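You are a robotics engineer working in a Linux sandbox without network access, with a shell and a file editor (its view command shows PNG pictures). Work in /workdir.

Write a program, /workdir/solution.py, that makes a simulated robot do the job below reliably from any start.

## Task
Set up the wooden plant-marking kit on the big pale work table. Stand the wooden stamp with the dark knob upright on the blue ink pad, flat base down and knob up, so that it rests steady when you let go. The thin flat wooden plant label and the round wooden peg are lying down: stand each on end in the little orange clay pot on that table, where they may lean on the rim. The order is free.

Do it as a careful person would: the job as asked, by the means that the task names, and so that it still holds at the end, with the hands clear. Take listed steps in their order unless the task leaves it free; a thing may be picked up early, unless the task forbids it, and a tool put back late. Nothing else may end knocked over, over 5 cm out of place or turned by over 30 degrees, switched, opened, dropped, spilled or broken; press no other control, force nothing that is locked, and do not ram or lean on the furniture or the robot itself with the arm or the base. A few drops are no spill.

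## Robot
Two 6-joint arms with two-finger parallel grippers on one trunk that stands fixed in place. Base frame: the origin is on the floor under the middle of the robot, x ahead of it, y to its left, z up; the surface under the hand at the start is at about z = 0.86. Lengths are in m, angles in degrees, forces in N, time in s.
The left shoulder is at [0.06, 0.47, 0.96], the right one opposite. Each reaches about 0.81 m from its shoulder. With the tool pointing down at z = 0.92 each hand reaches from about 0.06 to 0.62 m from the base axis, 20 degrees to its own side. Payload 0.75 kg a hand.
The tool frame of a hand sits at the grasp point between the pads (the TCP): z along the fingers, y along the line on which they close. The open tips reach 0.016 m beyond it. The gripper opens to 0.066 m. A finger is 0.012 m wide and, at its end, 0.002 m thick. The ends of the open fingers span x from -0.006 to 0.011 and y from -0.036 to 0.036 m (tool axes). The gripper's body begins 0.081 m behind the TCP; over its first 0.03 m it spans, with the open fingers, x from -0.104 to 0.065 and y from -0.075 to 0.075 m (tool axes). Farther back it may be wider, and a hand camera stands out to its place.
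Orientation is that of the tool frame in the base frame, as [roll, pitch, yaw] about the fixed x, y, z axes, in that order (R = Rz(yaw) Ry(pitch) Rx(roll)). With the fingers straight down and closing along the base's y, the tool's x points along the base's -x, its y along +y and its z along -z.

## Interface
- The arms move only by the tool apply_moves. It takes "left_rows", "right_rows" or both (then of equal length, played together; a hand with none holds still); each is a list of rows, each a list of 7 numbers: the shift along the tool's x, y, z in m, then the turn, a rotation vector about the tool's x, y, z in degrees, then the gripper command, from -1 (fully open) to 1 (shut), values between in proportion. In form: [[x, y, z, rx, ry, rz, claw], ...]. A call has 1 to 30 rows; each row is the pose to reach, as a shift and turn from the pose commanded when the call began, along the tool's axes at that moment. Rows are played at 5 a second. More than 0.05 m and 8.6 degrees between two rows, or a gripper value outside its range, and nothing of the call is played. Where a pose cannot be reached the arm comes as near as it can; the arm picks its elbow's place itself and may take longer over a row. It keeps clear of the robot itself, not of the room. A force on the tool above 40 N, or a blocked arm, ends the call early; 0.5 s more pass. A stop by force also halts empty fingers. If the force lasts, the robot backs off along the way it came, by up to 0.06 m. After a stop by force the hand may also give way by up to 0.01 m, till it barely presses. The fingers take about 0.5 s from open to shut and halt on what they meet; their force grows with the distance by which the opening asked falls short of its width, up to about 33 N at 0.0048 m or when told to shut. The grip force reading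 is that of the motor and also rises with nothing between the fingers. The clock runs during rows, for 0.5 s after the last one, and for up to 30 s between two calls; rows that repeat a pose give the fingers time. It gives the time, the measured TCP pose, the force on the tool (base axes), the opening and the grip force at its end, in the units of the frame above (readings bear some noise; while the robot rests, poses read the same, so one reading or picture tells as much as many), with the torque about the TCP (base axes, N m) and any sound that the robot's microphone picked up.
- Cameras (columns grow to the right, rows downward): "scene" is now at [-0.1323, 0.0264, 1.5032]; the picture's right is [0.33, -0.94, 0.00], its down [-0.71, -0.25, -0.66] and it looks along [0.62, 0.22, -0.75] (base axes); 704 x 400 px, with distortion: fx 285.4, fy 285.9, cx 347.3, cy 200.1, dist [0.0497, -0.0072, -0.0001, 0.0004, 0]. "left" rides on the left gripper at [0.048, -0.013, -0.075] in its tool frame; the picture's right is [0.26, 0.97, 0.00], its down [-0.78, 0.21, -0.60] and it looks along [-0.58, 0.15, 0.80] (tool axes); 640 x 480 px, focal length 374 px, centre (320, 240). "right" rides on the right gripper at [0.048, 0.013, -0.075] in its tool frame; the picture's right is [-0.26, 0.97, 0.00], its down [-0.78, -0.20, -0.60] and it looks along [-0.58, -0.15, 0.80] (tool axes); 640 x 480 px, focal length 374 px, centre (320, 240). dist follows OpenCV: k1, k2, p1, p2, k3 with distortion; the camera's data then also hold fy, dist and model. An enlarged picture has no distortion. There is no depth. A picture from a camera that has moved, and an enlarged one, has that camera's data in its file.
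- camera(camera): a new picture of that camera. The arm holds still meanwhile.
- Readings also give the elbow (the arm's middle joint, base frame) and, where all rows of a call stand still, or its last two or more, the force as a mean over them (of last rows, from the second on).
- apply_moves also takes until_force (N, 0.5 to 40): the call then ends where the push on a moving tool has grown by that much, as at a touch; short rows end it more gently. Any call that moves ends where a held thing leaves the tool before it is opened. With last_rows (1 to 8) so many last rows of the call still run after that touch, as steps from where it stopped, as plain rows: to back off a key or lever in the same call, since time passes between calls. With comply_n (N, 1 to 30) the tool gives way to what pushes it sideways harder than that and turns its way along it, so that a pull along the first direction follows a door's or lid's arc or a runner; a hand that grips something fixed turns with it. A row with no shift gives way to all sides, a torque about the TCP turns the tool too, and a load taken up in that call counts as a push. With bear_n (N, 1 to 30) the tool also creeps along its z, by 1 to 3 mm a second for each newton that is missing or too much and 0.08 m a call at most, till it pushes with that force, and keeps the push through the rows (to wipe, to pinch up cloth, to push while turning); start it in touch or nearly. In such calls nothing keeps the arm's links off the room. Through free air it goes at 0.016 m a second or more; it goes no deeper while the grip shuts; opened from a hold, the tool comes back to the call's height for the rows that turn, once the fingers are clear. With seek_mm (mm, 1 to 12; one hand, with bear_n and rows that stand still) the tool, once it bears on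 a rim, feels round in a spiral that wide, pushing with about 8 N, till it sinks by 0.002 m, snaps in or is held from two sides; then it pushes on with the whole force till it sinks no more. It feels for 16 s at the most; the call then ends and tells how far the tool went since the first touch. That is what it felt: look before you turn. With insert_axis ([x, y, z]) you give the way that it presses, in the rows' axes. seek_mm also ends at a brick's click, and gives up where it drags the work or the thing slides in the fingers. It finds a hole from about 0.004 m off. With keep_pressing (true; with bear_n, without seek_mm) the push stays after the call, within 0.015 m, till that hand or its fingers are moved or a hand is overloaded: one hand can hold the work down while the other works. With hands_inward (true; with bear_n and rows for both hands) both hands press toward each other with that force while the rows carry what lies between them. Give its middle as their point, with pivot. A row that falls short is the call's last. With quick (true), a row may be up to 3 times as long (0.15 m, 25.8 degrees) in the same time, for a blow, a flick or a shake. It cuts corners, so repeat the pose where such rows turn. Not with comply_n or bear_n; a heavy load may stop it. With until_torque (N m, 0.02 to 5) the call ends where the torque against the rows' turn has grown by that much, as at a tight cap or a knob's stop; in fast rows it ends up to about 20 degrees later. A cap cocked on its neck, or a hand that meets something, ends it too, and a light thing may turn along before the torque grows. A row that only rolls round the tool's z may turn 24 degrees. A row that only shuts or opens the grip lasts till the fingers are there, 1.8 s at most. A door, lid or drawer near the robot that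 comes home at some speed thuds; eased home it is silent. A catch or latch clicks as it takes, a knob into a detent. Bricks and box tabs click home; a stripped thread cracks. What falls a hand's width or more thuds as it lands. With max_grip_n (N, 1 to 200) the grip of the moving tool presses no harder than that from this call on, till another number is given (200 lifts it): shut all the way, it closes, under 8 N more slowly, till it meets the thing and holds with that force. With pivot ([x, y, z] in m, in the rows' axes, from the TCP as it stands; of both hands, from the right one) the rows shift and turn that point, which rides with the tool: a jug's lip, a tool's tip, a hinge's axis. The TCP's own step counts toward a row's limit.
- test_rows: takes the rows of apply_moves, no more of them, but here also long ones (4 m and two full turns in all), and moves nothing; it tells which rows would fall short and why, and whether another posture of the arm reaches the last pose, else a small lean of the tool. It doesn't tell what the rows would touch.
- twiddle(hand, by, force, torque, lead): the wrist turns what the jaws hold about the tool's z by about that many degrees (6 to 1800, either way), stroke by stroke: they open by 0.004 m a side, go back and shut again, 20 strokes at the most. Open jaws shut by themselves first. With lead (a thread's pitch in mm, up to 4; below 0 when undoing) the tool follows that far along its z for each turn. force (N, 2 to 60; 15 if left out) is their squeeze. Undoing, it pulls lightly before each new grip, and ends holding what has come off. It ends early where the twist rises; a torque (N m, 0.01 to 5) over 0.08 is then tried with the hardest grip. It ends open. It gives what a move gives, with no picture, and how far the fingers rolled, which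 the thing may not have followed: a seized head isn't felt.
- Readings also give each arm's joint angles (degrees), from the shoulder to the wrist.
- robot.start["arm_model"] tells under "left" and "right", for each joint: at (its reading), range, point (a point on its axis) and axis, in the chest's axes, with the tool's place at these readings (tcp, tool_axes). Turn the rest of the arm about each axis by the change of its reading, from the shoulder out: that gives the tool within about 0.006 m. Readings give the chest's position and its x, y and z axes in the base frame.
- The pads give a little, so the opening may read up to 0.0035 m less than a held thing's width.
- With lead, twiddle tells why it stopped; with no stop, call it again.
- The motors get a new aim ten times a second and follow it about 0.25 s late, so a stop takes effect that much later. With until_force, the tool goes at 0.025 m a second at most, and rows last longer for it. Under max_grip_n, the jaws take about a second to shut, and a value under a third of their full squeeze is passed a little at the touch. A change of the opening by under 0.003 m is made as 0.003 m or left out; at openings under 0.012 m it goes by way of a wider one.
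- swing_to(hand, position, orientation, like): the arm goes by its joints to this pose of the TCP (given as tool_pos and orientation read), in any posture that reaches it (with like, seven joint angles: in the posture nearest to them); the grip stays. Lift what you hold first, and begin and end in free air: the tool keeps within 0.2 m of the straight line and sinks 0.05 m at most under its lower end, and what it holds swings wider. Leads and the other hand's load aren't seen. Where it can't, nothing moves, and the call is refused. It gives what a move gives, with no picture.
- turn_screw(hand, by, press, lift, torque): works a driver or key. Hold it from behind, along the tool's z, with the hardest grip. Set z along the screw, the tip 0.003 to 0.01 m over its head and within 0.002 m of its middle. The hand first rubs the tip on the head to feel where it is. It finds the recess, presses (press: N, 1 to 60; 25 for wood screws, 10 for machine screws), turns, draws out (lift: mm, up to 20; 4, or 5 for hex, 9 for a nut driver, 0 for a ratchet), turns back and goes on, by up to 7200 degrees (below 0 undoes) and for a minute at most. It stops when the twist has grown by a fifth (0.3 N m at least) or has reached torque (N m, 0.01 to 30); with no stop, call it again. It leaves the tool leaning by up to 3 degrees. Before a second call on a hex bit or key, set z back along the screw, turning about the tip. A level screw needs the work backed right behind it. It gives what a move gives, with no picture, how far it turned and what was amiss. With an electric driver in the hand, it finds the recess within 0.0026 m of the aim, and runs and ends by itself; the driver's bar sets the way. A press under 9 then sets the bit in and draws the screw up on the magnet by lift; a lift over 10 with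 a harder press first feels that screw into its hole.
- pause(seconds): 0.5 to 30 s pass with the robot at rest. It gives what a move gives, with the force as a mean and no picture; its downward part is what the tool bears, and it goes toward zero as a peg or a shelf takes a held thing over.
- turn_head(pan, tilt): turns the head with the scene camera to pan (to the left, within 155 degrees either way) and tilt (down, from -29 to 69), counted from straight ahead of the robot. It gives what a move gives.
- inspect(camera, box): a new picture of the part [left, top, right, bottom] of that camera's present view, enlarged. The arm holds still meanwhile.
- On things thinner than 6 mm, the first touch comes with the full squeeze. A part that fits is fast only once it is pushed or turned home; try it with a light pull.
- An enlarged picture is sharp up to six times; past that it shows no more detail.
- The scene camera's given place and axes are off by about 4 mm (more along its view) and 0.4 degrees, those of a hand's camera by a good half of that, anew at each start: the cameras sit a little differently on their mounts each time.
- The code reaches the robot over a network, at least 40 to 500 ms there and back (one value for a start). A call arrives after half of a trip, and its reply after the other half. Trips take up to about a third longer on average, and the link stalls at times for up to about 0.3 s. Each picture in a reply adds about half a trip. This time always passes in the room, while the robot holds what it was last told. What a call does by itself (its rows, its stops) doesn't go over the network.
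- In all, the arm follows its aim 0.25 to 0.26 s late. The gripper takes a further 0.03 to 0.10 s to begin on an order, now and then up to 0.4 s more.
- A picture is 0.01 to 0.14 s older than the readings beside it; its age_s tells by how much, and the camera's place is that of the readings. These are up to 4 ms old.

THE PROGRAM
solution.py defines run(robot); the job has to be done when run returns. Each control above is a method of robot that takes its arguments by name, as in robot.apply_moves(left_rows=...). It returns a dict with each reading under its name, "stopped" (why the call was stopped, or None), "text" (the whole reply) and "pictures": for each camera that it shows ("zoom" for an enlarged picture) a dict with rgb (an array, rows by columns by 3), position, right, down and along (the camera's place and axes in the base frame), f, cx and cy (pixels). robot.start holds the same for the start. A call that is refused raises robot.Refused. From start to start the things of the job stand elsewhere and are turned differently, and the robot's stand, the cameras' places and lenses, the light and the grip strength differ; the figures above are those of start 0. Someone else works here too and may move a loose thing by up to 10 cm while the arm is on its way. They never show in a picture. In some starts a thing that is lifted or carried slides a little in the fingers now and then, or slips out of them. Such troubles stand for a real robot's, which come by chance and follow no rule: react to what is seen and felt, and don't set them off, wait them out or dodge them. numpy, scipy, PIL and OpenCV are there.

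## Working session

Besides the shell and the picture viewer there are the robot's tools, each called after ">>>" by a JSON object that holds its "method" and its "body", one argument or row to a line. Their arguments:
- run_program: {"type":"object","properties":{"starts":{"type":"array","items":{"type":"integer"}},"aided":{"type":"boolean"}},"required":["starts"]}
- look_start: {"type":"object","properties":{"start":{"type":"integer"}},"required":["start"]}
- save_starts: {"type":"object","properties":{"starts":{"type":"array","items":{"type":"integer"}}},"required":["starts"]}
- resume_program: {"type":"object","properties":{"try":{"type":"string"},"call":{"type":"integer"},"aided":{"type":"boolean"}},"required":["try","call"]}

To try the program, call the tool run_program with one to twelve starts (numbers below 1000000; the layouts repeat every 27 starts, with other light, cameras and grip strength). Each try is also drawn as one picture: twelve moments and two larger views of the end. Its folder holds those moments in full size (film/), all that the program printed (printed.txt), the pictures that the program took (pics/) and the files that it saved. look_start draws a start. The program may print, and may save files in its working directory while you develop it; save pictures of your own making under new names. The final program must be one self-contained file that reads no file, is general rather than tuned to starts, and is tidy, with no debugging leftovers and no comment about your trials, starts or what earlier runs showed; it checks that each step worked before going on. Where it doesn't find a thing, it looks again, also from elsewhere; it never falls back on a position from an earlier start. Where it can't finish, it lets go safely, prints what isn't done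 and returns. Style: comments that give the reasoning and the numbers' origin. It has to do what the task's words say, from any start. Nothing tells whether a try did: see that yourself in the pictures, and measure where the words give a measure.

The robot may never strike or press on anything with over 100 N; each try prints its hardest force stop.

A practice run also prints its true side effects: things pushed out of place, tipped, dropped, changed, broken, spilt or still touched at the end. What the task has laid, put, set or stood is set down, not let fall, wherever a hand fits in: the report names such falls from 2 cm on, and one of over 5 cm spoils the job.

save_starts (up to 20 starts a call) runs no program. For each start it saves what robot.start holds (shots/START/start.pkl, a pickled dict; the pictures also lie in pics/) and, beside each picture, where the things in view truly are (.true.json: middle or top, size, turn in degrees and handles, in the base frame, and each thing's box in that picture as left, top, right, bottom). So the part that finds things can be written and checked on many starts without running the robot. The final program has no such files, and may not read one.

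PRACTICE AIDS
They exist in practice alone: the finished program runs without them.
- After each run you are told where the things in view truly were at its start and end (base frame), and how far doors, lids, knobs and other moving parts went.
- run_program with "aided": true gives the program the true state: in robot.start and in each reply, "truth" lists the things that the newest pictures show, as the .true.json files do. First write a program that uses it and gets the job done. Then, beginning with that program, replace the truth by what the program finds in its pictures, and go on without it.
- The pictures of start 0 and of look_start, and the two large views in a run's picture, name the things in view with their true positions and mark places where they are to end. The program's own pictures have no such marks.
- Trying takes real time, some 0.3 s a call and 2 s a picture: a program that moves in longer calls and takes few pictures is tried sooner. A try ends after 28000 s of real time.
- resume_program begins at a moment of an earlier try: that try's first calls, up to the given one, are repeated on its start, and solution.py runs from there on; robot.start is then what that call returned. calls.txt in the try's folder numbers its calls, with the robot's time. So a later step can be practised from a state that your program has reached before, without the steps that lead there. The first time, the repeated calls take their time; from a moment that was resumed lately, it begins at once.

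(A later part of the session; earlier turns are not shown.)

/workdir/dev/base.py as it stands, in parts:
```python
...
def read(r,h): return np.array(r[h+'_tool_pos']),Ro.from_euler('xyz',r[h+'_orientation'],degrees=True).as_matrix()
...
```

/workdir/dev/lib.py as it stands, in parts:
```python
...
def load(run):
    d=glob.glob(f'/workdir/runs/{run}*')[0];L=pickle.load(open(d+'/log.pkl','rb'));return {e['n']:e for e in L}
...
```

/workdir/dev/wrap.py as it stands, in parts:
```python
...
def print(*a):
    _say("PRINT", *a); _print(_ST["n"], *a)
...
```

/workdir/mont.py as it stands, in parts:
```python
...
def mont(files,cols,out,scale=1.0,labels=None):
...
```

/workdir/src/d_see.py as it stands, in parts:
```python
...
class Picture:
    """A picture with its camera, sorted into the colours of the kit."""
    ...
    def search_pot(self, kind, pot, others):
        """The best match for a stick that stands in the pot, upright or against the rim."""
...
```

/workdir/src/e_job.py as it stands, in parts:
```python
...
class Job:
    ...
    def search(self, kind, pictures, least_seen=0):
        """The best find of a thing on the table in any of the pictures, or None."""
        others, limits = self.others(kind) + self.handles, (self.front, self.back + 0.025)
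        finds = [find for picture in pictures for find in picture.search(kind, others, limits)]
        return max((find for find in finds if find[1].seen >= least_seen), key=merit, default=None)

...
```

>>> {"method": "run_program", "body": {
  "starts": [1000,1001,1002,1003,1004,1005,1006,1007,1008,1009,1010,1011]
}}

```text
start 1000: the program ran to its end; ended at 228 s after 158 calls; force stops 0; side effects: none; picture: runs/026_start1000/film.png
truly, at the start (base frame, m): rubber stamp middle [0.285, 0.08, 0.896], turned -3.0 degrees; ink pad middle [0.518, 0.078, 0.867], turned 34.0 degrees; dolly peg middle [0.246, -0.28, 0.867], turned 84.0 degrees; seedling pot middle [0.343, -0.055, 0.894], turned 147.0 degrees; plant label middle [0.25, -0.019, 0.862], turned 173.0 degrees; coffee mill crank middle [0.619, -0.04, 1.051], turned to 0.0 degrees (shut 0.0, open 360.0); citrus press ram middle [0.65, -0.4, 1.122], slid to 0.0 (shut 0.0, open 0.075); grain mill crank middle [0.597, 0.357, 0.965], turned to 0.0 degrees (shut 0.0, open 360.0)
truly, at the end (base frame, m): rubber stamp middle [0.52, 0.078, 0.911], turned 38.0 degrees; ink pad middle [0.518, 0.078, 0.867], turned 35.0 degrees; dolly peg middle [0.334, -0.037, 0.916], turned 123.0 degrees; seedling pot middle [0.343, -0.055, 0.894], turned 147.0 degrees; plant label middle [0.356, -0.076, 0.92], turned 34.0 degrees; nutcracker ram middle [0.65, -0.62, 1.05], slid to 0.0 (shut 0.0, open 0.06); citrus press ram middle [0.65, -0.4, 1.122], slid to 0.0 (shut 0.0, open 0.075); grain mill crank middle [0.597, 0.357, 0.965], turned to 0.0 degrees (shut 0.0, open 360.0)
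truly, parts that move: coffee mill crank turns from 0 (shut) to 360 (open) degrees: 0 at the start, 0 to 0 on the way, 0 at the end; citrus press ram slides from 0 (shut) to 75 (open) mm: 0 at the start, 0 to 0 on the way, 0 at the end; grain mill crank turns from 0 (shut) to 360 (open) degrees: 0 at the start, 0 to 0 on the way, 0 at the end; nutcracker ram slides from 0 (shut) to 60 (open) mm: 0 at the start, 0 to 0 on the way, 0 at the end; citrus press lever turns from 0 (shut) to 110 (open) degrees: 0 at the start, 0 to 0 on the way, 0 at the end; nutcracker lever turns from 0 (shut) to 110 (open) degrees: 0 at the start, 0 to 0 on the way, 0 at the end
Trying again: the label is not where it was.
Done: the stamp stands on the pad, the peg and the label in the pot.

start 1001: the program ran to its end; ended at 157 s after 128 calls; force stops 0; side effects: none; picture: runs/026_start1001/film.png
truly, at the start (base frame, m): rubber stamp middle [0.371, 0.433, 0.896], turned 23.0 degrees; ink pad middle [0.435, 0.327, 0.867], turned -162.0 degrees; dolly peg middle [0.287, 0.056, 0.867], turned 128.0 degrees; seedling pot middle [0.479, 0.159, 0.894], turned 8.0 degrees; plant label middle [0.25, 0.229, 0.862], turned 130.0 degrees; grain mill crank middle [0.597, 0.407, 0.965], turned to 0.0 degrees (shut 0.0, open 360.0); citrus press ram middle [0.65, -0.35, 1.122], slid to 0.0 (shut 0.0, open 0.075); nutcracker ram middle [0.65, -0.57, 1.05], slid to 0.0 (shut 0.0, open 0.06); nutcracker lever middle [0.715, -0.606, 1.182], turned to 0.0 degrees (shut 0.0, open 110.0); drinking glass middle [0.65, -0.35, 0.91], turned -71.0 degrees
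truly, at the end (base frame, m): rubber stamp middle [0.432, 0.329, 0.911], turned 20.0 degrees; ink pad middle [0.435, 0.327, 0.867], turned -162.0 degrees; dolly peg middle [0.479, 0.139, 0.914], turned 101.0 degrees; seedling pot middle [0.479, 0.159, 0.894], turned 8.0 degrees; plant label middle [0.482, 0.183, 0.92], turned 165.0 degrees; nutcracker ram middle [0.65, -0.57, 1.05], slid to 0.0 (shut 0.0, open 0.06); grain mill crank middle [0.597, 0.407, 0.965], turned to 0.0 degrees (shut 0.0, open 360.0)
truly, parts that move: grain mill crank turns from 0 (shut) to 360 (open) degrees: 0 at the start, 0 to 0 on the way, 0 at the end; citrus press ram slides from 0 (shut) to 75 (open) mm: 0 at the start, 0 to 0 on the way, 0 at the end; nutcracker ram slides from 0 (shut) to 60 (open) mm: 0 at the start, 0 to 0 on the way, 0 at the end; nutcracker lever turns from 0 (shut) to 110 (open) degrees: 0 at the start, 0 to 0 on the way, 0 at the end; coffee mill crank turns from 0 (shut) to 360 (open) degrees: 0 at the start, 0 to 0 on the way, 0 at the end
Done: the stamp stands on the pad, the peg and the label in the pot.

start 1002: the program ran to its end; ended at 296 s after 183 calls; force stops 0; side effects: none; picture: runs/026_start1002/film.png
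truly, at the start (base frame, m): rubber stamp middle [0.401, 0.294, 0.896], turned -23.0 degrees; ink pad middle [0.512, 0.231, 0.867], turned 166.0 degrees; dolly peg middle [0.335, -0.014, 0.867], turned -136.0 degrees; seedling pot middle [0.346, 0.169, 0.894], turned -84.0 degrees; plant label middle [0.245, 0.132, 0.862], turned -122.0 degrees; grain mill crank middle [0.597, 0.357, 0.965], turned to 0.0 degrees (shut 0.0, open 360.0); citrus press ram middle [0.65, -0.4, 1.122], slid to 0.0 (shut 0.0, open 0.075); nutcracker ram middle [0.65, -0.62, 1.05], slid to 0.0 (shut 0.0, open 0.06); citrus press lever middle [0.716, -0.436, 1.294], turned to 0.0 degrees (shut 0.0, open 110.0); drinking glass middle [0.65, -0.4, 0.91], turned -71.0 degrees
truly, at the end (base frame, m): rubber stamp middle [0.514, 0.23, 0.911], turned -4.0 degrees; ink pad middle [0.512, 0.231, 0.867], turned 166.0 degrees; dolly peg middle [0.363, 0.173, 0.912], turned -180.0 degrees; seedling pot middle [0.346, 0.169, 0.894], turned -84.0 degrees; plant label middle [0.332, 0.149, 0.922], turned -32.0 degrees; nutcracker ram middle [0.65, -0.62, 1.05], slid to 0.0 (shut 0.0, open 0.06); citrus press ram middle [0.65, -0.4, 1.122], slid to 0.0 (shut 0.0, open 0.075); grain mill crank middle [0.597, 0.357, 0.965], turned to 0.0 degrees (shut 0.0, open 360.0)
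truly, parts that move: grain mill crank turns from 0 (shut) to 360 (open) degrees: 0 at the start, 0 to 0 on the way, 0 at the end; citrus press ram slides from 0 (shut) to 75 (open) mm: 0 at the start, 0 to 0 on the way, 0 at the end; nutcracker ram slides from 0 (shut) to 60 (open) mm: 0 at the start, 0 to 0 on the way, 0 at the end; citrus press lever turns from 0 (shut) to 110 (open) degrees: 0 at the start, 0 to 0 on the way, 0 at the end; coffee mill crank turns from 0 (shut) to 360 (open) degrees: 0 at the start, 0 to 0 on the way, 0 at the end
Trying again: the peg is not where it was.
Trying again: the peg is not properly in the fingers.
Done: the stamp stands on the pad, the peg and the label in the pot.

start 1003: the program ran to its end; ended at 331 s after 218 calls; force stops 1, the hardest at 40 N; side effects: none; picture: runs/026_start1003/film.png
truly, at the start (base frame, m): rubber stamp middle [0.334, 0.237, 0.896], turned 79.0 degrees; ink pad middle [0.545, 0.181, 0.867], turned -179.0 degrees; dolly peg middle [0.328, 0.064, 0.867], turned 6.0 degrees; seedling pot middle [0.438, 0.057, 0.894], turned -161.0 degrees; plant label middle [0.247, 0.15, 0.862], turned -26.0 degrees; citrus press ram middle [0.65, -0.4, 1.122], slid to 0.0 (shut 0.0, open 0.075); grain mill crank middle [0.597, 0.357, 0.965], turned to 0.0 degrees (shut 0.0, open 360.0); nutcracker ram middle [0.65, -0.62, 1.05], slid to 0.0 (shut 0.0, open 0.06); citrus press lever middle [0.716, -0.436, 1.294], turned to 0.0 degrees (shut 0.0, open 110.0); drinking glass middle [0.65, -0.4, 0.91], turned -71.0 degrees
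truly, at the end (base frame, m): rubber stamp middle [0.549, 0.181, 0.911], turned 166.0 degrees; ink pad middle [0.545, 0.181, 0.867], turned -179.0 degrees; dolly peg middle [0.419, 0.057, 0.914], turned -19.0 degrees; seedling pot middle [0.436, 0.055, 0.894], turned -162.0 degrees; plant label middle [0.459, 0.06, 0.921], turned -74.0 degrees; nutcracker ram middle [0.65, -0.62, 1.05], slid to 0.0 (shut 0.0, open 0.06); citrus press ram middle [0.65, -0.4, 1.122], slid to 0.0 (shut 0.0, open 0.075); grain mill crank middle [0.597, 0.357, 0.965], turned to 0.0 degrees (shut 0.0, open 360.0)
truly, parts that move: citrus press ram slides from 0 (shut) to 75 (open) mm: 0 at the start, 0 to 0 on the way, 0 at the end; grain mill crank turns from 0 (shut) to 360 (open) degrees: 0 at the start, 0 to 0 on the way, 0 at the end; nutcracker ram slides from 0 (shut) to 60 (open) mm: 0 at the start, 0 to 0 on the way, 0 at the end; citrus press lever turns from 0 (shut) to 110 (open) degrees: 0 at the start, 0 to 0 on the way, 0 at the end; coffee mill crank turns from 0 (shut) to 360 (open) degrees: 0 at the start, 0 to 0 on the way, 0 at the end; nutcracker lever turns from 0 (shut) to 110 (open) degrees: 0 at the start, 0 to 0 on the way, 0 at the end
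Trying again: the left arm was stopped (stopped in row 2 (left hand): the force on the tool passed its limit at 40 N (the readings are from after the stop); the commanded pose is now the measured one).
Trying again: the label is not where it was.
Trying again: the label is not where it was.
Trying again: the label is not where it was.
Trying again: the label is not where it was.
Done: the stamp stands on the pad, the peg and the label in the pot.

start 1004: the program ran to its end; ended at 194 s after 133 calls; force stops 0; side effects: none; picture: runs/026_start1004/film.png
truly, at the start (base frame, m): rubber stamp middle [0.377, 0.356, 0.896], turned 98.0 degrees; ink pad middle [0.424, 0.231, 0.867], turned -164.0 degrees; dolly peg middle [0.301, 0.098, 0.867], turned -27.0 degrees; seedling pot middle [0.486, 0.074, 0.894], turned -55.0 degrees; plant label middle [0.245, 0.258, 0.862], turned 164.0 degrees; citrus press ram middle [0.65, -0.4, 1.122], slid to 0.0 (shut 0.0, open 0.075); grain mill crank middle [0.597, 0.357, 0.965], turned to 0.0 degrees (shut 0.0, open 360.0); nutcracker ram middle [0.65, -0.62, 1.05], slid to 0.0 (shut 0.0, open 0.06); drinking glass middle [0.65, -0.4, 0.91], turned -71.0 degrees
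truly, at the end (base frame, m): rubber stamp middle [0.423, 0.231, 0.911], turned 38.0 degrees; ink pad middle [0.424, 0.231, 0.867], turned -165.0 degrees; dolly peg middle [0.481, 0.054, 0.914], turned 95.0 degrees; seedling pot middle [0.486, 0.074, 0.894], turned -54.0 degrees; plant label middle [0.492, 0.096, 0.919], turned 164.0 degrees; nutcracker ram middle [0.65, -0.62, 1.05], slid to 0.0 (shut 0.0, open 0.06); citrus press ram middle [0.65, -0.4, 1.122], slid to 0.0 (shut 0.0, open 0.075); grain mill crank middle [0.597, 0.357, 0.965], turned to 0.0 degrees (shut 0.0, open 360.0)
truly, parts that move: citrus press ram slides from 0 (shut) to 75 (open) mm: 0 at the start, 0 to 0 on the way, 0 at the end; grain mill crank turns from 0 (shut) to 360 (open) degrees: 0 at the start, 0 to 0 on the way, 0 at the end; nutcracker ram slides from 0 (shut) to 60 (open) mm: 0 at the start, 0 to 0 on the way, 0 at the end; coffee mill crank turns from 0 (shut) to 360 (open) degrees: 0 at the start, 0 to 0 on the way, 0 at the end
Done: the stamp stands on the pad, the peg and the label in the pot.

start 1005: the program ran to its end; ended at 240 s after 168 calls; force stops 0; side effects: none; picture: runs/026_start1005/film.png
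truly, at the start (base frame, m): rubber stamp middle [0.316, 0.243, 0.896], turned 150.0 degrees; ink pad middle [0.6, 0.133, 0.867], turned 77.0 degrees; dolly peg middle [0.411, -0.193, 0.867], turned 139.0 degrees; seedling pot middle [0.447, 0.132, 0.894], turned 13.0 degrees; plant label middle [0.327, -0.047, 0.862], turned 44.0 degrees; coffee mill crank middle [0.669, 0.01, 1.051], turned to 0.0 degrees (shut 0.0, open 360.0)
truly, at the end (base frame, m): rubber stamp middle [0.606, 0.132, 0.911], turned 64.0 degrees; ink pad middle [0.6, 0.133, 0.867], turned 77.0 degrees; dolly peg middle [0.448, 0.151, 0.915], turned 85.0 degrees; seedling pot middle [0.447, 0.132, 0.894], turned 13.0 degrees; plant label middle [0.431, 0.111, 0.923], turned 142.0 degrees
truly, parts that move: coffee mill crank turns from 0 (shut) to 360 (open) degrees: 0 at the start, 0 to 0 on the way, 0 at the end; nutcracker ram slides from 0 (shut) to 60 (open) mm: 0 at the start, 0 to 0 on the way, 0 at the end; grain mill crank turns from 0 (shut) to 360 (open) degrees: 0 at the start, 0 to 0 on the way, 0 at the end; citrus press ram slides from 0 (shut) to 75 (open) mm: 0 at the start, 0 to 0 on the way, 0 at the end; citrus press lever turns from 0 (shut) to 110 (open) degrees: 0 at the start, 0 to 0 on the way, 0 at the end; nutcracker lever turns from 0 (shut) to 110 (open) degrees: 0 at the start, 0 to 0 on the way, 0 at the end
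Trying again: the peg is not where it was.
Done: the stamp stands on the pad, the peg and the label in the pot.

start 1006: the program ran to its end; ended at 195 s after 135 calls; force stops 0; side effects: none; picture: runs/026_start1006/film.png
truly, at the start (base frame, m): rubber stamp middle [0.364, 0.204, 0.896], turned -83.0 degrees; ink pad middle [0.534, 0.303, 0.867], turned -111.0 degrees; dolly peg middle [0.515, -0.125, 0.867], turned 155.0 degrees; seedling pot middle [0.474, 0.024, 0.894], turned -80.0 degrees; plant label middle [0.324, -0.024, 0.862], turned -42.0 degrees; coffee mill crank middle [0.619, 0.01, 1.051], turned to 0.0 degrees (shut 0.0, open 360.0); grain mill crank middle [0.597, 0.407, 0.965], turned to 0.0 degrees (shut 0.0, open 360.0)
truly, at the end (base frame, m): rubber stamp middle [0.529, 0.3, 0.911], turned -96.0 degrees; ink pad middle [0.534, 0.303, 0.867], turned -112.0 degrees; dolly peg middle [0.476, 0.044, 0.916], turned 77.0 degrees; seedling pot middle [0.474, 0.024, 0.894], turned -80.0 degrees; plant label middle [0.475, 0.0, 0.92], turned -1.0 degrees; nutcracker ram middle [0.65, -0.57, 1.05], slid to 0.0 (shut 0.0, open 0.06); grain mill crank middle [0.597, 0.407, 0.965], turned to 0.0 degrees (shut 0.0, open 360.0)
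truly, parts that move: coffee mill crank turns from 0 (shut) to 360 (open) degrees: 0 at the start, 0 to 0 on the way, 0 at the end; grain mill crank turns from 0 (shut) to 360 (open) degrees: 0 at the start, 0 to 0 on the way, 0 at the end; nutcracker ram slides from 0 (shut) to 60 (open) mm: 0 at the start, 0 to 0 on the way, 0 at the end; citrus press ram slides from 0 (shut) to 75 (open) mm: 0 at the start, 0 to 0 on the way, 0 at the end; nutcracker lever turns from 0 (shut) to 110 (open) degrees: 0 at the start, 0 to 0 on the way, 0 at the end; citrus press lever turns from 0 (shut) to 110 (open) degrees: 0 at the start, 0 to 0 on the way, 0 at the end
Done: the stamp stands on the pad, the peg and the label in the pot.

start 1007: the program ran to its end; ended at 223 s after 138 calls; force stops 0; side effects: none; picture: runs/026_start1007/film.png
truly, at the start (base frame, m): rubber stamp middle [0.439, 0.268, 0.896], turned 67.0 degrees; ink pad middle [0.543, 0.218, 0.867], turned 5.0 degrees; dolly peg middle [0.275, 0.135, 0.867], turned -175.0 degrees; seedling pot middle [0.404, 0.121, 0.894], turned -116.0 degrees; plant label middle [0.248, 0.272, 0.862], turned -48.0 degrees; citrus press ram middle [0.65, -0.35, 1.122], slid to 0.0 (shut 0.0, open 0.075); nutcracker ram middle [0.65, -0.57, 1.05], slid to 0.0 (shut 0.0, open 0.06); grain mill crank middle [0.597, 0.407, 0.965], turned to 0.0 degrees (shut 0.0, open 360.0); nutcracker lever middle [0.715, -0.606, 1.182], turned to 0.0 degrees (shut 0.0, open 110.0); citrus press lever middle [0.716, -0.386, 1.294], turned to 0.0 degrees (shut 0.0, open 110.0)
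truly, at the end (base frame, m): rubber stamp middle [0.55, 0.221, 0.911], turned 16.0 degrees; ink pad middle [0.543, 0.218, 0.867], turned 5.0 degrees; dolly peg middle [0.395, 0.106, 0.916], turned -128.0 degrees; seedling pot middle [0.407, 0.122, 0.894], turned -118.0 degrees; plant label middle [0.428, 0.14, 0.924], turned -51.0 degrees; nutcracker ram middle [0.65, -0.57, 1.05], slid to 0.0 (shut 0.0, open 0.06); grain mill crank middle [0.597, 0.407, 0.965], turned to 0.0 degrees (shut 0.0, open 360.0)
truly, parts that move: citrus press ram slides from 0 (shut) to 75 (open) mm: 0 at the start, 0 to 0 on the way, 0 at the end; nutcracker ram slides from 0 (shut) to 60 (open) mm: 0 at the start, 0 to 0 on the way, 0 at the end; grain mill crank turns from 0 (shut) to 360 (open) degrees: 0 at the start, 0 to 0 on the way, 0 at the end; nutcracker lever turns from 0 (shut) to 110 (open) degrees: 0 at the start, 0 to 0 on the way, 0 at the end; citrus press lever turns from 0 (shut) to 110 (open) degrees: 0 at the start, 0 to 0 on the way, 0 at the end; coffee mill crank turns from 0 (shut) to 360 (open) degrees: 0 at the start, 0 to 0 on the way, 0 at the end
Done: the stamp stands on the pad, the peg and the label in the pot.

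start 1008: the program ran to its end; ended at 219 s after 149 calls; force stops 0; side effects: none; picture: runs/026_start1008/film.png
truly, at the start (base frame, m): rubber stamp middle [0.336, 0.099, 0.896], turned -135.0 degrees; ink pad middle [0.327, 0.318, 0.867], turned -170.0 degrees; dolly peg middle [0.253, -0.07, 0.867], turned 22.0 degrees; seedling pot middle [0.428, -0.048, 0.894], turned -173.0 degrees; plant label middle [0.337, -0.009, 0.862], turned -173.0 degrees; coffee mill crank middle [0.619, 0.06, 1.051], turned to 0.0 degrees (shut 0.0, open 360.0); grain mill crank middle [0.597, 0.457, 0.965], turned to 0.0 degrees (shut 0.0, open 360.0); citrus press ram middle [0.65, -0.3, 1.122], slid to 0.0 (shut 0.0, open 0.075)
truly, at the end (base frame, m): rubber stamp middle [0.325, 0.317, 0.911], turned -158.0 degrees; ink pad middle [0.327, 0.318, 0.867], turned -170.0 degrees; dolly peg middle [0.417, -0.065, 0.914], turned 63.0 degrees; seedling pot middle [0.428, -0.048, 0.894], turned -173.0 degrees; plant label middle [0.422, -0.024, 0.922], turned 18.0 degrees; grain mill crank middle [0.597, 0.457, 0.965], turned to 0.0 degrees (shut 0.0, open 360.0); nutcracker ram middle [0.65, -0.52, 1.05], slid to 0.0 (shut 0.0, open 0.06)
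truly, parts that move: coffee mill crank turns from 0 (shut) to 360 (open) degrees: 0 at the start, 0 to 0 on the way, 0 at the end; grain mill crank turns from 0 (shut) to 360 (open) degrees: 0 at the start, 0 to 0 on the way, 0 at the end; citrus press ram slides from 0 (shut) to 75 (open) mm: 0 at the start, 0 to 0 on the way, 0 at the end; nutcracker ram slides from 0 (shut) to 60 (open) mm: 0 at the start, 0 to 0 on the way, 0 at the end; nutcracker lever turns from 0 (shut) to 110 (open) degrees: 0 at the start, 0 to 0 on the way, 0 at the end; citrus press lever turns from 0 (shut) to 110 (open) degrees: 0 at the start, 0 to 0 on the way, 0 at the end
Trying again: the peg is not where it was.
Done: the stamp stands on the pad, the peg and the label in the pot.

start 1009: the program ran to its end; ended at 256 s after 196 calls; force stops 0; side effects: none; picture: runs/026_start1009/film.png
truly, at the start (base frame, m): rubber stamp middle [0.301, -0.078, 0.896], turned 72.0 degrees; ink pad middle [0.414, 0.05, 0.867], turned -132.0 degrees; dolly peg middle [0.351, -0.376, 0.867], turned -171.0 degrees; seedling pot middle [0.428, -0.164, 0.894], turned 2.0 degrees; plant label middle [0.245, -0.21, 0.862], turned 170.0 degrees; citrus press ram middle [0.65, -0.35, 1.122], slid to 0.0 (shut 0.0, open 0.075); grain mill crank middle [0.597, 0.407, 0.965], turned to 0.0 degrees (shut 0.0, open 360.0); nutcracker ram middle [0.65, -0.57, 1.05], slid to 0.0 (shut 0.0, open 0.06); drinking glass middle [0.65, -0.35, 0.91], turned -71.0 degrees; citrus press lever middle [0.716, -0.386, 1.294], turned to 0.0 degrees (shut 0.0, open 110.0); nutcracker lever middle [0.715, -0.606, 1.182], turned to 0.0 degrees (shut 0.0, open 110.0)
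truly, at the end (base frame, m): rubber stamp middle [0.416, 0.049, 0.911], turned 63.0 degrees; ink pad middle [0.414, 0.05, 0.867], turned -132.0 degrees; dolly peg middle [0.418, -0.147, 0.914], turned -64.0 degrees; seedling pot middle [0.428, -0.164, 0.894], turned 3.0 degrees; plant label middle [0.448, -0.18, 0.924], turned -131.0 degrees; nutcracker ram middle [0.65, -0.57, 1.05], slid to 0.0 (shut 0.0, open 0.06); grain mill crank middle [0.597, 0.407, 0.965], turned to 0.0 degrees (shut 0.0, open 360.0)
truly, parts that move: citrus press ram slides from 0 (shut) to 75 (open) mm: 0 at the start, 0 to 0 on the way, 0 at the end; grain mill crank turns from 0 (shut) to 360 (open) degrees: 0 at the start, 0 to 0 on the way, 0 at the end; nutcracker ram slides from 0 (shut) to 60 (open) mm: 0 at the start, 0 to 0 on the way, 0 at the end; citrus press lever turns from 0 (shut) to 110 (open) degrees: 0 at the start, 0 to 0 on the way, 0 at the end; nutcracker lever turns from 0 (shut) to 110 (open) degrees: 0 at the start, 0 to 0 on the way, 0 at the end; coffee mill crank turns from 0 (shut) to 360 (open) degrees: 0 at the start, 0 to 0 on the way, 0 at the end; passata mill crank turns from 0 (shut) to 360 (open) degrees: 0 at the start, 0 to 0 on the way, 0 at the end
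Trying again: the right arm was stopped (stopped in row 5 (right hand): the held thing left the tool; the commanded pose is now the measured one).
Trying again: the right arm was stopped (stopped in row 6 (right hand): the held thing left the tool; the commanded pose is now the measured one).
Done: the stamp stands on the pad, the peg and the label in the pot.

start 1010: the program ran to its end; ended at 359 s after 228 calls; force stops 0; side effects: none; picture: runs/026_start1010/film.png
truly, at the start (base frame, m): rubber stamp middle [0.382, 0.027, 0.896], turned 114.0 degrees; ink pad middle [0.517, 0.123, 0.867], turned 167.0 degrees; dolly peg middle [0.253, -0.299, 0.867], turned 177.0 degrees; seedling pot middle [0.334, -0.199, 0.894], turned 20.0 degrees; plant label middle [0.339, -0.084, 0.862], turned -69.0 degrees; citrus press ram middle [0.65, -0.4, 1.122], slid to 0.0 (shut 0.0, open 0.075); coffee mill crank middle [0.619, -0.04, 1.051], turned to 0.0 degrees (shut 0.0, open 360.0); drinking glass middle [0.65, -0.4, 0.91], turned -71.0 degrees
truly, at the end (base frame, m): rubber stamp middle [0.52, 0.124, 0.911], turned 167.0 degrees; ink pad middle [0.517, 0.123, 0.867], turned 167.0 degrees; dolly peg middle [0.34, -0.214, 0.912], turned -54.0 degrees; seedling pot middle [0.333, -0.198, 0.894], turned 20.0 degrees; plant label middle [0.324, -0.174, 0.924], turned 20.0 degrees; nutcracker ram middle [0.65, -0.62, 1.05], slid to 0.0 (shut 0.0, open 0.06); citrus press ram middle [0.65, -0.4, 1.122], slid to 0.0 (shut 0.0, open 0.075); grain mill crank middle [0.597, 0.358, 0.965], turned to 0.0 degrees (shut 0.0, open 360.0)
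truly, parts that move: citrus press ram slides from 0 (shut) to 75 (open) mm: 0 at the start, 0 to 0 on the way, 0 at the end; coffee mill crank turns from 0 (shut) to 360 (open) degrees: 0 at the start, 0 to 0 on the way, 0 at the end; grain mill crank turns from 0 (shut) to 360 (open) degrees: 0 at the start, 0 to 0 on the way, 0 at the end; nutcracker ram slides from 0 (shut) to 60 (open) mm: 0 at the start, 0 to 0 on the way, 0 at the end; citrus press lever turns from 0 (shut) to 110 (open) degrees: 0 at the start, 0 to 0 on the way, 0 at the end; nutcracker lever turns from 0 (shut) to 110 (open) degrees: 0 at the start, 0 to 0 on the way, 0 at the end
Done: the stamp stands on the pad, the peg and the label in the pot.

start 1011: the program ran to its end; ended at 220 s after 141 calls; force stops 0; side effects: none; picture: runs/026_start1011/film.png
truly, at the start (base frame, m): rubber stamp middle [0.302, 0.373, 0.896], turned -96.0 degrees; ink pad middle [0.359, 0.245, 0.867], turned 13.0 degrees; dolly peg middle [0.358, -0.014, 0.867], turned 15.0 degrees; seedling pot middle [0.474, 0.092, 0.894], turned -123.0 degrees; plant label middle [0.309, 0.146, 0.862], turned -49.0 degrees; nutcracker ram middle [0.7, -0.52, 1.05], slid to 0.0 (shut 0.0, open 0.06); citrus press ram middle [0.7, -0.3, 1.122], slid to 0.0 (shut 0.0, open 0.075); grain mill crank middle [0.647, 0.457, 0.965], turned to 0.0 degrees (shut 0.0, open 360.0)
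truly, at the end (base frame, m): rubber stamp middle [0.354, 0.249, 0.911], turned -155.0 degrees; ink pad middle [0.359, 0.245, 0.867], turned 13.0 degrees; dolly peg middle [0.463, 0.076, 0.914], turned 51.0 degrees; seedling pot middle [0.474, 0.092, 0.894], turned -123.0 degrees; plant label middle [0.487, 0.113, 0.922], turned -31.0 degrees
truly, parts that move: nutcracker ram slides from 0 (shut) to 60 (open) mm: 0 at the start, 0 to 0 on the way, 0 at the end; citrus press ram slides from 0 (shut) to 75 (open) mm: 0 at the start, 0 to 0 on the way, 0 at the end; grain mill crank turns from 0 (shut) to 360 (open) degrees: 0 at the start, 0 to 0 on the way, 0 at the end; coffee mill crank turns from 0 (shut) to 360 (open) degrees: 0 at the start, 0 to 0 on the way, 0 at the end
Done: the stamp stands on the pad, the peg and the label in the pot.
```

View /workdir/runs/026_start1003/film.png

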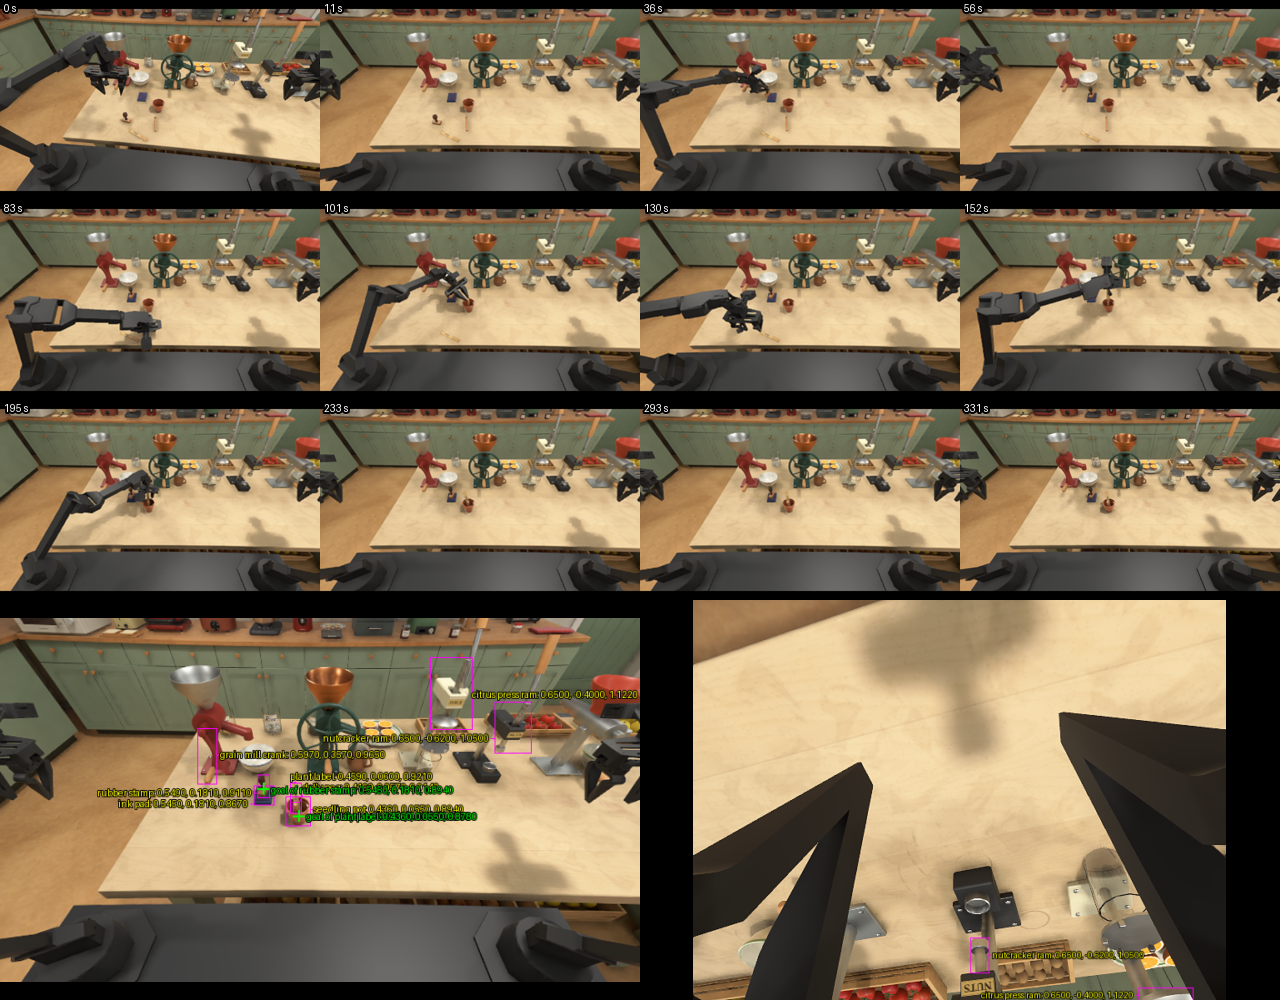

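```bash
cd /workdir && cp solution.py dev/final_026.py; grep -n -i -B8 -A3 "stop" runs/026_start1003/calls.txt | cut -c1-170 | head -30; ls runs/026_start1003/pics | grep png | tr '\n' ' '
```

```text
000_left.png 000_right.png 000_scene.png 005_scene.png 006_zoom.png 007_zoom.png 008_zoom.png 009_zoom.png 010_zoom.png 011_zoom.png 012_zoom.png 013_zoom.png 014_zoom.png 019_left.png 023_left.png 025_left.png 035_left.png 036_zoom.png 040_zoom.png 058_zoom.png 059_zoom.png 060_zoom.png 065_left.png 069_left.png 072_left.png 089_left.png 090_zoom.png 098_zoom.png 112_zoom.png 113_zoom.png 114_zoom.png 116_zoom.png 119_left.png 122_left.png 125_left.png 140_left.png 141_zoom.png 146_zoom.png 159_zoom.png 160_zoom.png 161_zoom.png 162_zoom.png 163_zoom.png 167_left.png 168_zoom.png 171_left.png 172_zoom.png 183_zoom.png 184_zoom.png 185_zoom.png 186_zoom.png 187_zoom.png 191_left.png 192_zoom.png 196_zoom.png 197_zoom.png 198_zoom.png 199_zoom.png 200_zoom.png 204_left.png 205_zoom.png 208_left.png 209_zoom.png 215_zoom.png 216_zoom.png 217_zoom.png 218_zoom.png 219_zoom.png 221_left.png 223_left.png 228_right.png 229_zoom.png 232_zoom.png 233_zoom.png 234_zoom.png 236_zoom.png 237_zoom.png 239_right.png 243_left.png 244_zoom.png 246_zoom.png 247_zoom.png 248_zoom.png 249_zoom.png 250_zoom.png 252_left.png 
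```

```bash
cd /workdir && sed -n '118,220p' runs/026_start1003/calls.txt | cut -c1-60 | awk '{printf "%s | ", $0} NR%4==0{print ""}' | cut -c1-220 | head -30; python3 - <<'E'
import sys;sys.path.insert(0,'/workdir');from mont import mont
import cv2
ns=['141_zoom','146_zoom','161_zoom','162_zoom','163_zoom','167_left','171_left','172_zoom','186_zoom','187_zoom','191_left','250_zoom']
mont([cv2.imread(f'/workdir/runs/026_start1003/pics/{n}.png')[...,::-1].copy() for n in ns],4,'/workdir/v/a.png',.5,ns)
E
```

```text
118 152.6 s inspect | 119 153.6 s apply_moves | 120 154.3 s apply_moves | 121 156.3 s apply_moves | 
122 157.1 s apply_moves | 123 157.1 s inspect | 124 158.0 s apply_moves | 125 158.8 s apply_moves | 
126 159.6 s apply_moves | 127 160.3 s apply_moves | 128 161.1 s apply_moves | 129 163.3 s apply_moves | 
130 165.1 s apply_moves | 131 170.1 s apply_moves | 132 172.2 s apply_moves | 133 174.5 s apply_moves | 
134 174.5 s inspect | 135 174.6 s inspect | 136 176.4 s inspect | 137 178.1 s inspect | 
138 178.4 s inspect | 139 184.6 s apply_moves | 140 188.0 s apply_moves | 141 188.1 s camera | 
142 188.2 s inspect | 143 190.1 s apply_moves | 144 191.5 s apply_moves | 145 191.5 s camera | 
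146 191.7 s inspect | 147 192.9 s apply_moves | 148 193.9 s apply_moves | 149 194.9 s apply_moves | 
150 196.0 s apply_moves | 151 197.4 s apply_moves | 152 202.4 s apply_moves | 153 206.5 s apply_moves | 
154 208.7 s apply_moves | 155 208.8 s inspect | 156 208.9 s inspect | 157 210.6 s inspect | 
158 212.4 s inspect | 159 212.8 s inspect | 160 219.0 s apply_moves | 161 223.1 s apply_moves | 
162 223.1 s camera | 163 223.3 s inspect | 164 228.4 s apply_moves | 165 232.6 s apply_moves | 
166 232.6 s inspect | 167 232.7 s inspect | 168 234.4 s inspect | 169 236.2 s inspect | 
170 236.6 s inspect | 171 242.9 s apply_moves | 172 246.8 s apply_moves | 173 246.9 s camera | 
174 247.1 s inspect | 175 249.2 s apply_moves | 176 250.6 s apply_moves | 177 250.6 s camera | 
178 250.8 s inspect | 179 252.3 s apply_moves | 180 257.3 s apply_moves | 181 260.3 s apply_moves | 
182 262.5 s apply_moves | 183 262.6 s inspect | 184 262.7 s inspect | 185 264.4 s inspect | 
186 266.1 s inspect | 187 266.5 s inspect | 188 271.7 s apply_moves | 189 271.7 s camera | 
190 273.4 s apply_moves | 191 273.5 s camera | 192 278.2 s apply_moves | 193 284.1 s apply_moves | 
194 285.1 s apply_moves | 195 285.2 s camera | 196 285.4 s inspect | 197 290.4 s apply_moves | 
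198 291.5 s apply_moves | 199 291.6 s inspect | 200 291.7 s inspect | 201 293.4 s inspect | 
202 295.2 s inspect | 203 295.5 s inspect | 204 301.2 s apply_moves | 205 301.3 s camera | 
206 306.6 s apply_moves | 207 312.2 s apply_moves | 208 312.3 s camera | 209 312.4 s inspect | 
210 316.9 s apply_moves | 211 317.0 s inspect | 212 317.1 s inspect | 213 318.6 s inspect | 
214 320.4 s inspect | 215 320.7 s inspect | 216 325.8 s apply_moves | 217 325.9 s camera | 
218 330.5 s apply_moves | 
```

View /workdir/v/a.png

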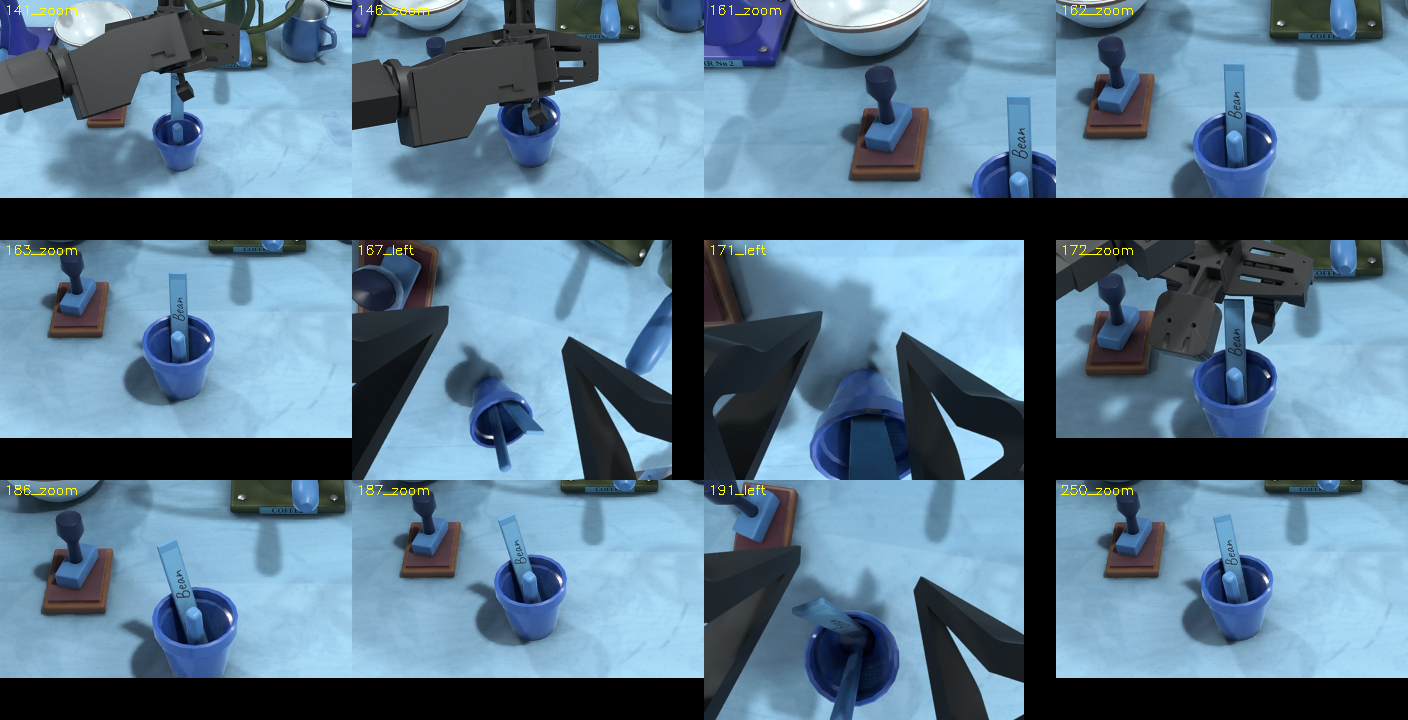

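```bash
cd /workdir && cat runs/026_start1003/pics/162_zoom.json | head -c 600; echo; cat > dev/t1003.py <<'E'
exec(open('/workdir/dev/lib.py').read())
def P(n,run='026_start1003'):
    d=f'/workdir/runs/{run}/pics/{n:03d}_zoom';j=json.load(open(d+'.json'));j['rgb']=cv2.imread(d+'.png')[...,::-1].copy();return Picture(j)
lim=(.19,.64)
T=[P(159),P(160)]
pot=max((f for t in T for f in t.search('pot',[],lim)),key=merit)[0];print(pot.middle*1000)
for a,b,c in((159,160,162),(183,184,186),(196,197,199),(215,216,218),(232,233,236),(246,247,249)):
    for n in(a,b,c):
        for th,m in P(n).search('label',[pot],lim):print(n,'table',th.middle*1000,round(float(m.contrast),2),round(float(m.seen),2))
    for k in('label','peg'):
        th,m=P(c+1).search_pot(k,pot,[pot]);print(c+1,'pot',k,round(float(m.contrast),2),round(float(m.seen),2))
E
python3 dev/t1003.py; python3 - <<'E'
import glob,re,collections
C=collections.Counter()
for f in glob.glob('/workdir/runs/0[12][0-9]*/events.txt'):
    if int(f.split('/')[-2][:3])<17:continue
    seq=[]
    for l in open(f):
        m=re.search(r'look (left|right) (stamp|peg|label) (\[.*?\])',l)
        if m:seq.append((m.group(2),"'%s'"%m.group(2) in m.group(3)))
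        if 'PRINT' in l:seq=[]
        if 'grip 0.000' in l and len(seq)>=3:C[seq[-1][0],tuple(int(s) for _,s in seq[-3:])]+=1;seq=[]
print(sorted(C.items()))
E
```

```text
{"position": [-0.1248, 0.0001, 1.5082], "right": [0.0015, -1.0, 0.0], "down": [-0.7073, -0.0011, -0.7069], "along": [0.7069, 0.0011, -0.7073], "f": 1825.8, "cx": 489.3, "cy": 246.1, "age_s": 0.035}
[434.06  58.88 894.  ]
159 table [552.62  68.81 862.  ] 0.62 0.87
160 table [552.44  68.73 862.  ] 0.64 0.88
162 table [550.23  67.99 862.  ] 0.7 0.55
162 table [550.95  68.49 862.  ] 0.72 0.92
162 table [551.88  66.51 862.  ] 0.69 0.57
163 pot label 0.85 0.91
163 pot peg 0.52 0.87
183 table [546.02  84.07 862.  ] 0.67 0.88
184 table [545.37  83.93 862.  ] 0.61 0.52
184 table [546.2   83.85 862.  ] 0.65 0.88
186 table [542.92  83.6  862.  ] 0.7 0.52
186 table [544.65  83.79 862.  ] 0.73 0.92
186 table [543.32  84.66 862.  ] 0.7 0.53
187 pot label 0.84 0.91
187 pot peg 0.45 0.82
196 table [546.45  84.05 862.  ] 0.65 0.88
197 table [545.92  84.05 862.  ] 0.64 0.88
199 table [543.02  83.64 862.  ] 0.7 0.52
199 table [544.36  83.73 862.  ] 0.73 0.92
199 table [543.26  84.83 862.  ] 0.69 0.53
200 pot label 0.84 0.91
200 pot peg 0.46 0.83
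218 table [546.39  74.61 862.  ] 0.73 0.53
218 table [547.59  76.42 862.  ] 0.68 0.54
219 pot label 0.84 0.91
219 pot peg 0.43 0.88
237 pot label 0.84 0.91
237 pot peg 0.43 0.89
250 pot label 0.83 0.91
250 pot peg 0.43 0.89
[(('label', (1, 0, 0)), 1), (('label', (1, 1, 1)), 75), (('peg', (1, 1, 1)), 76), (('stamp', (0, 1, 1)), 1), (('stamp', (1, 0, 0)), 1), (('stamp', (1, 0, 1)), 1), (('stamp', (1, 1, 1)), 84)]
```

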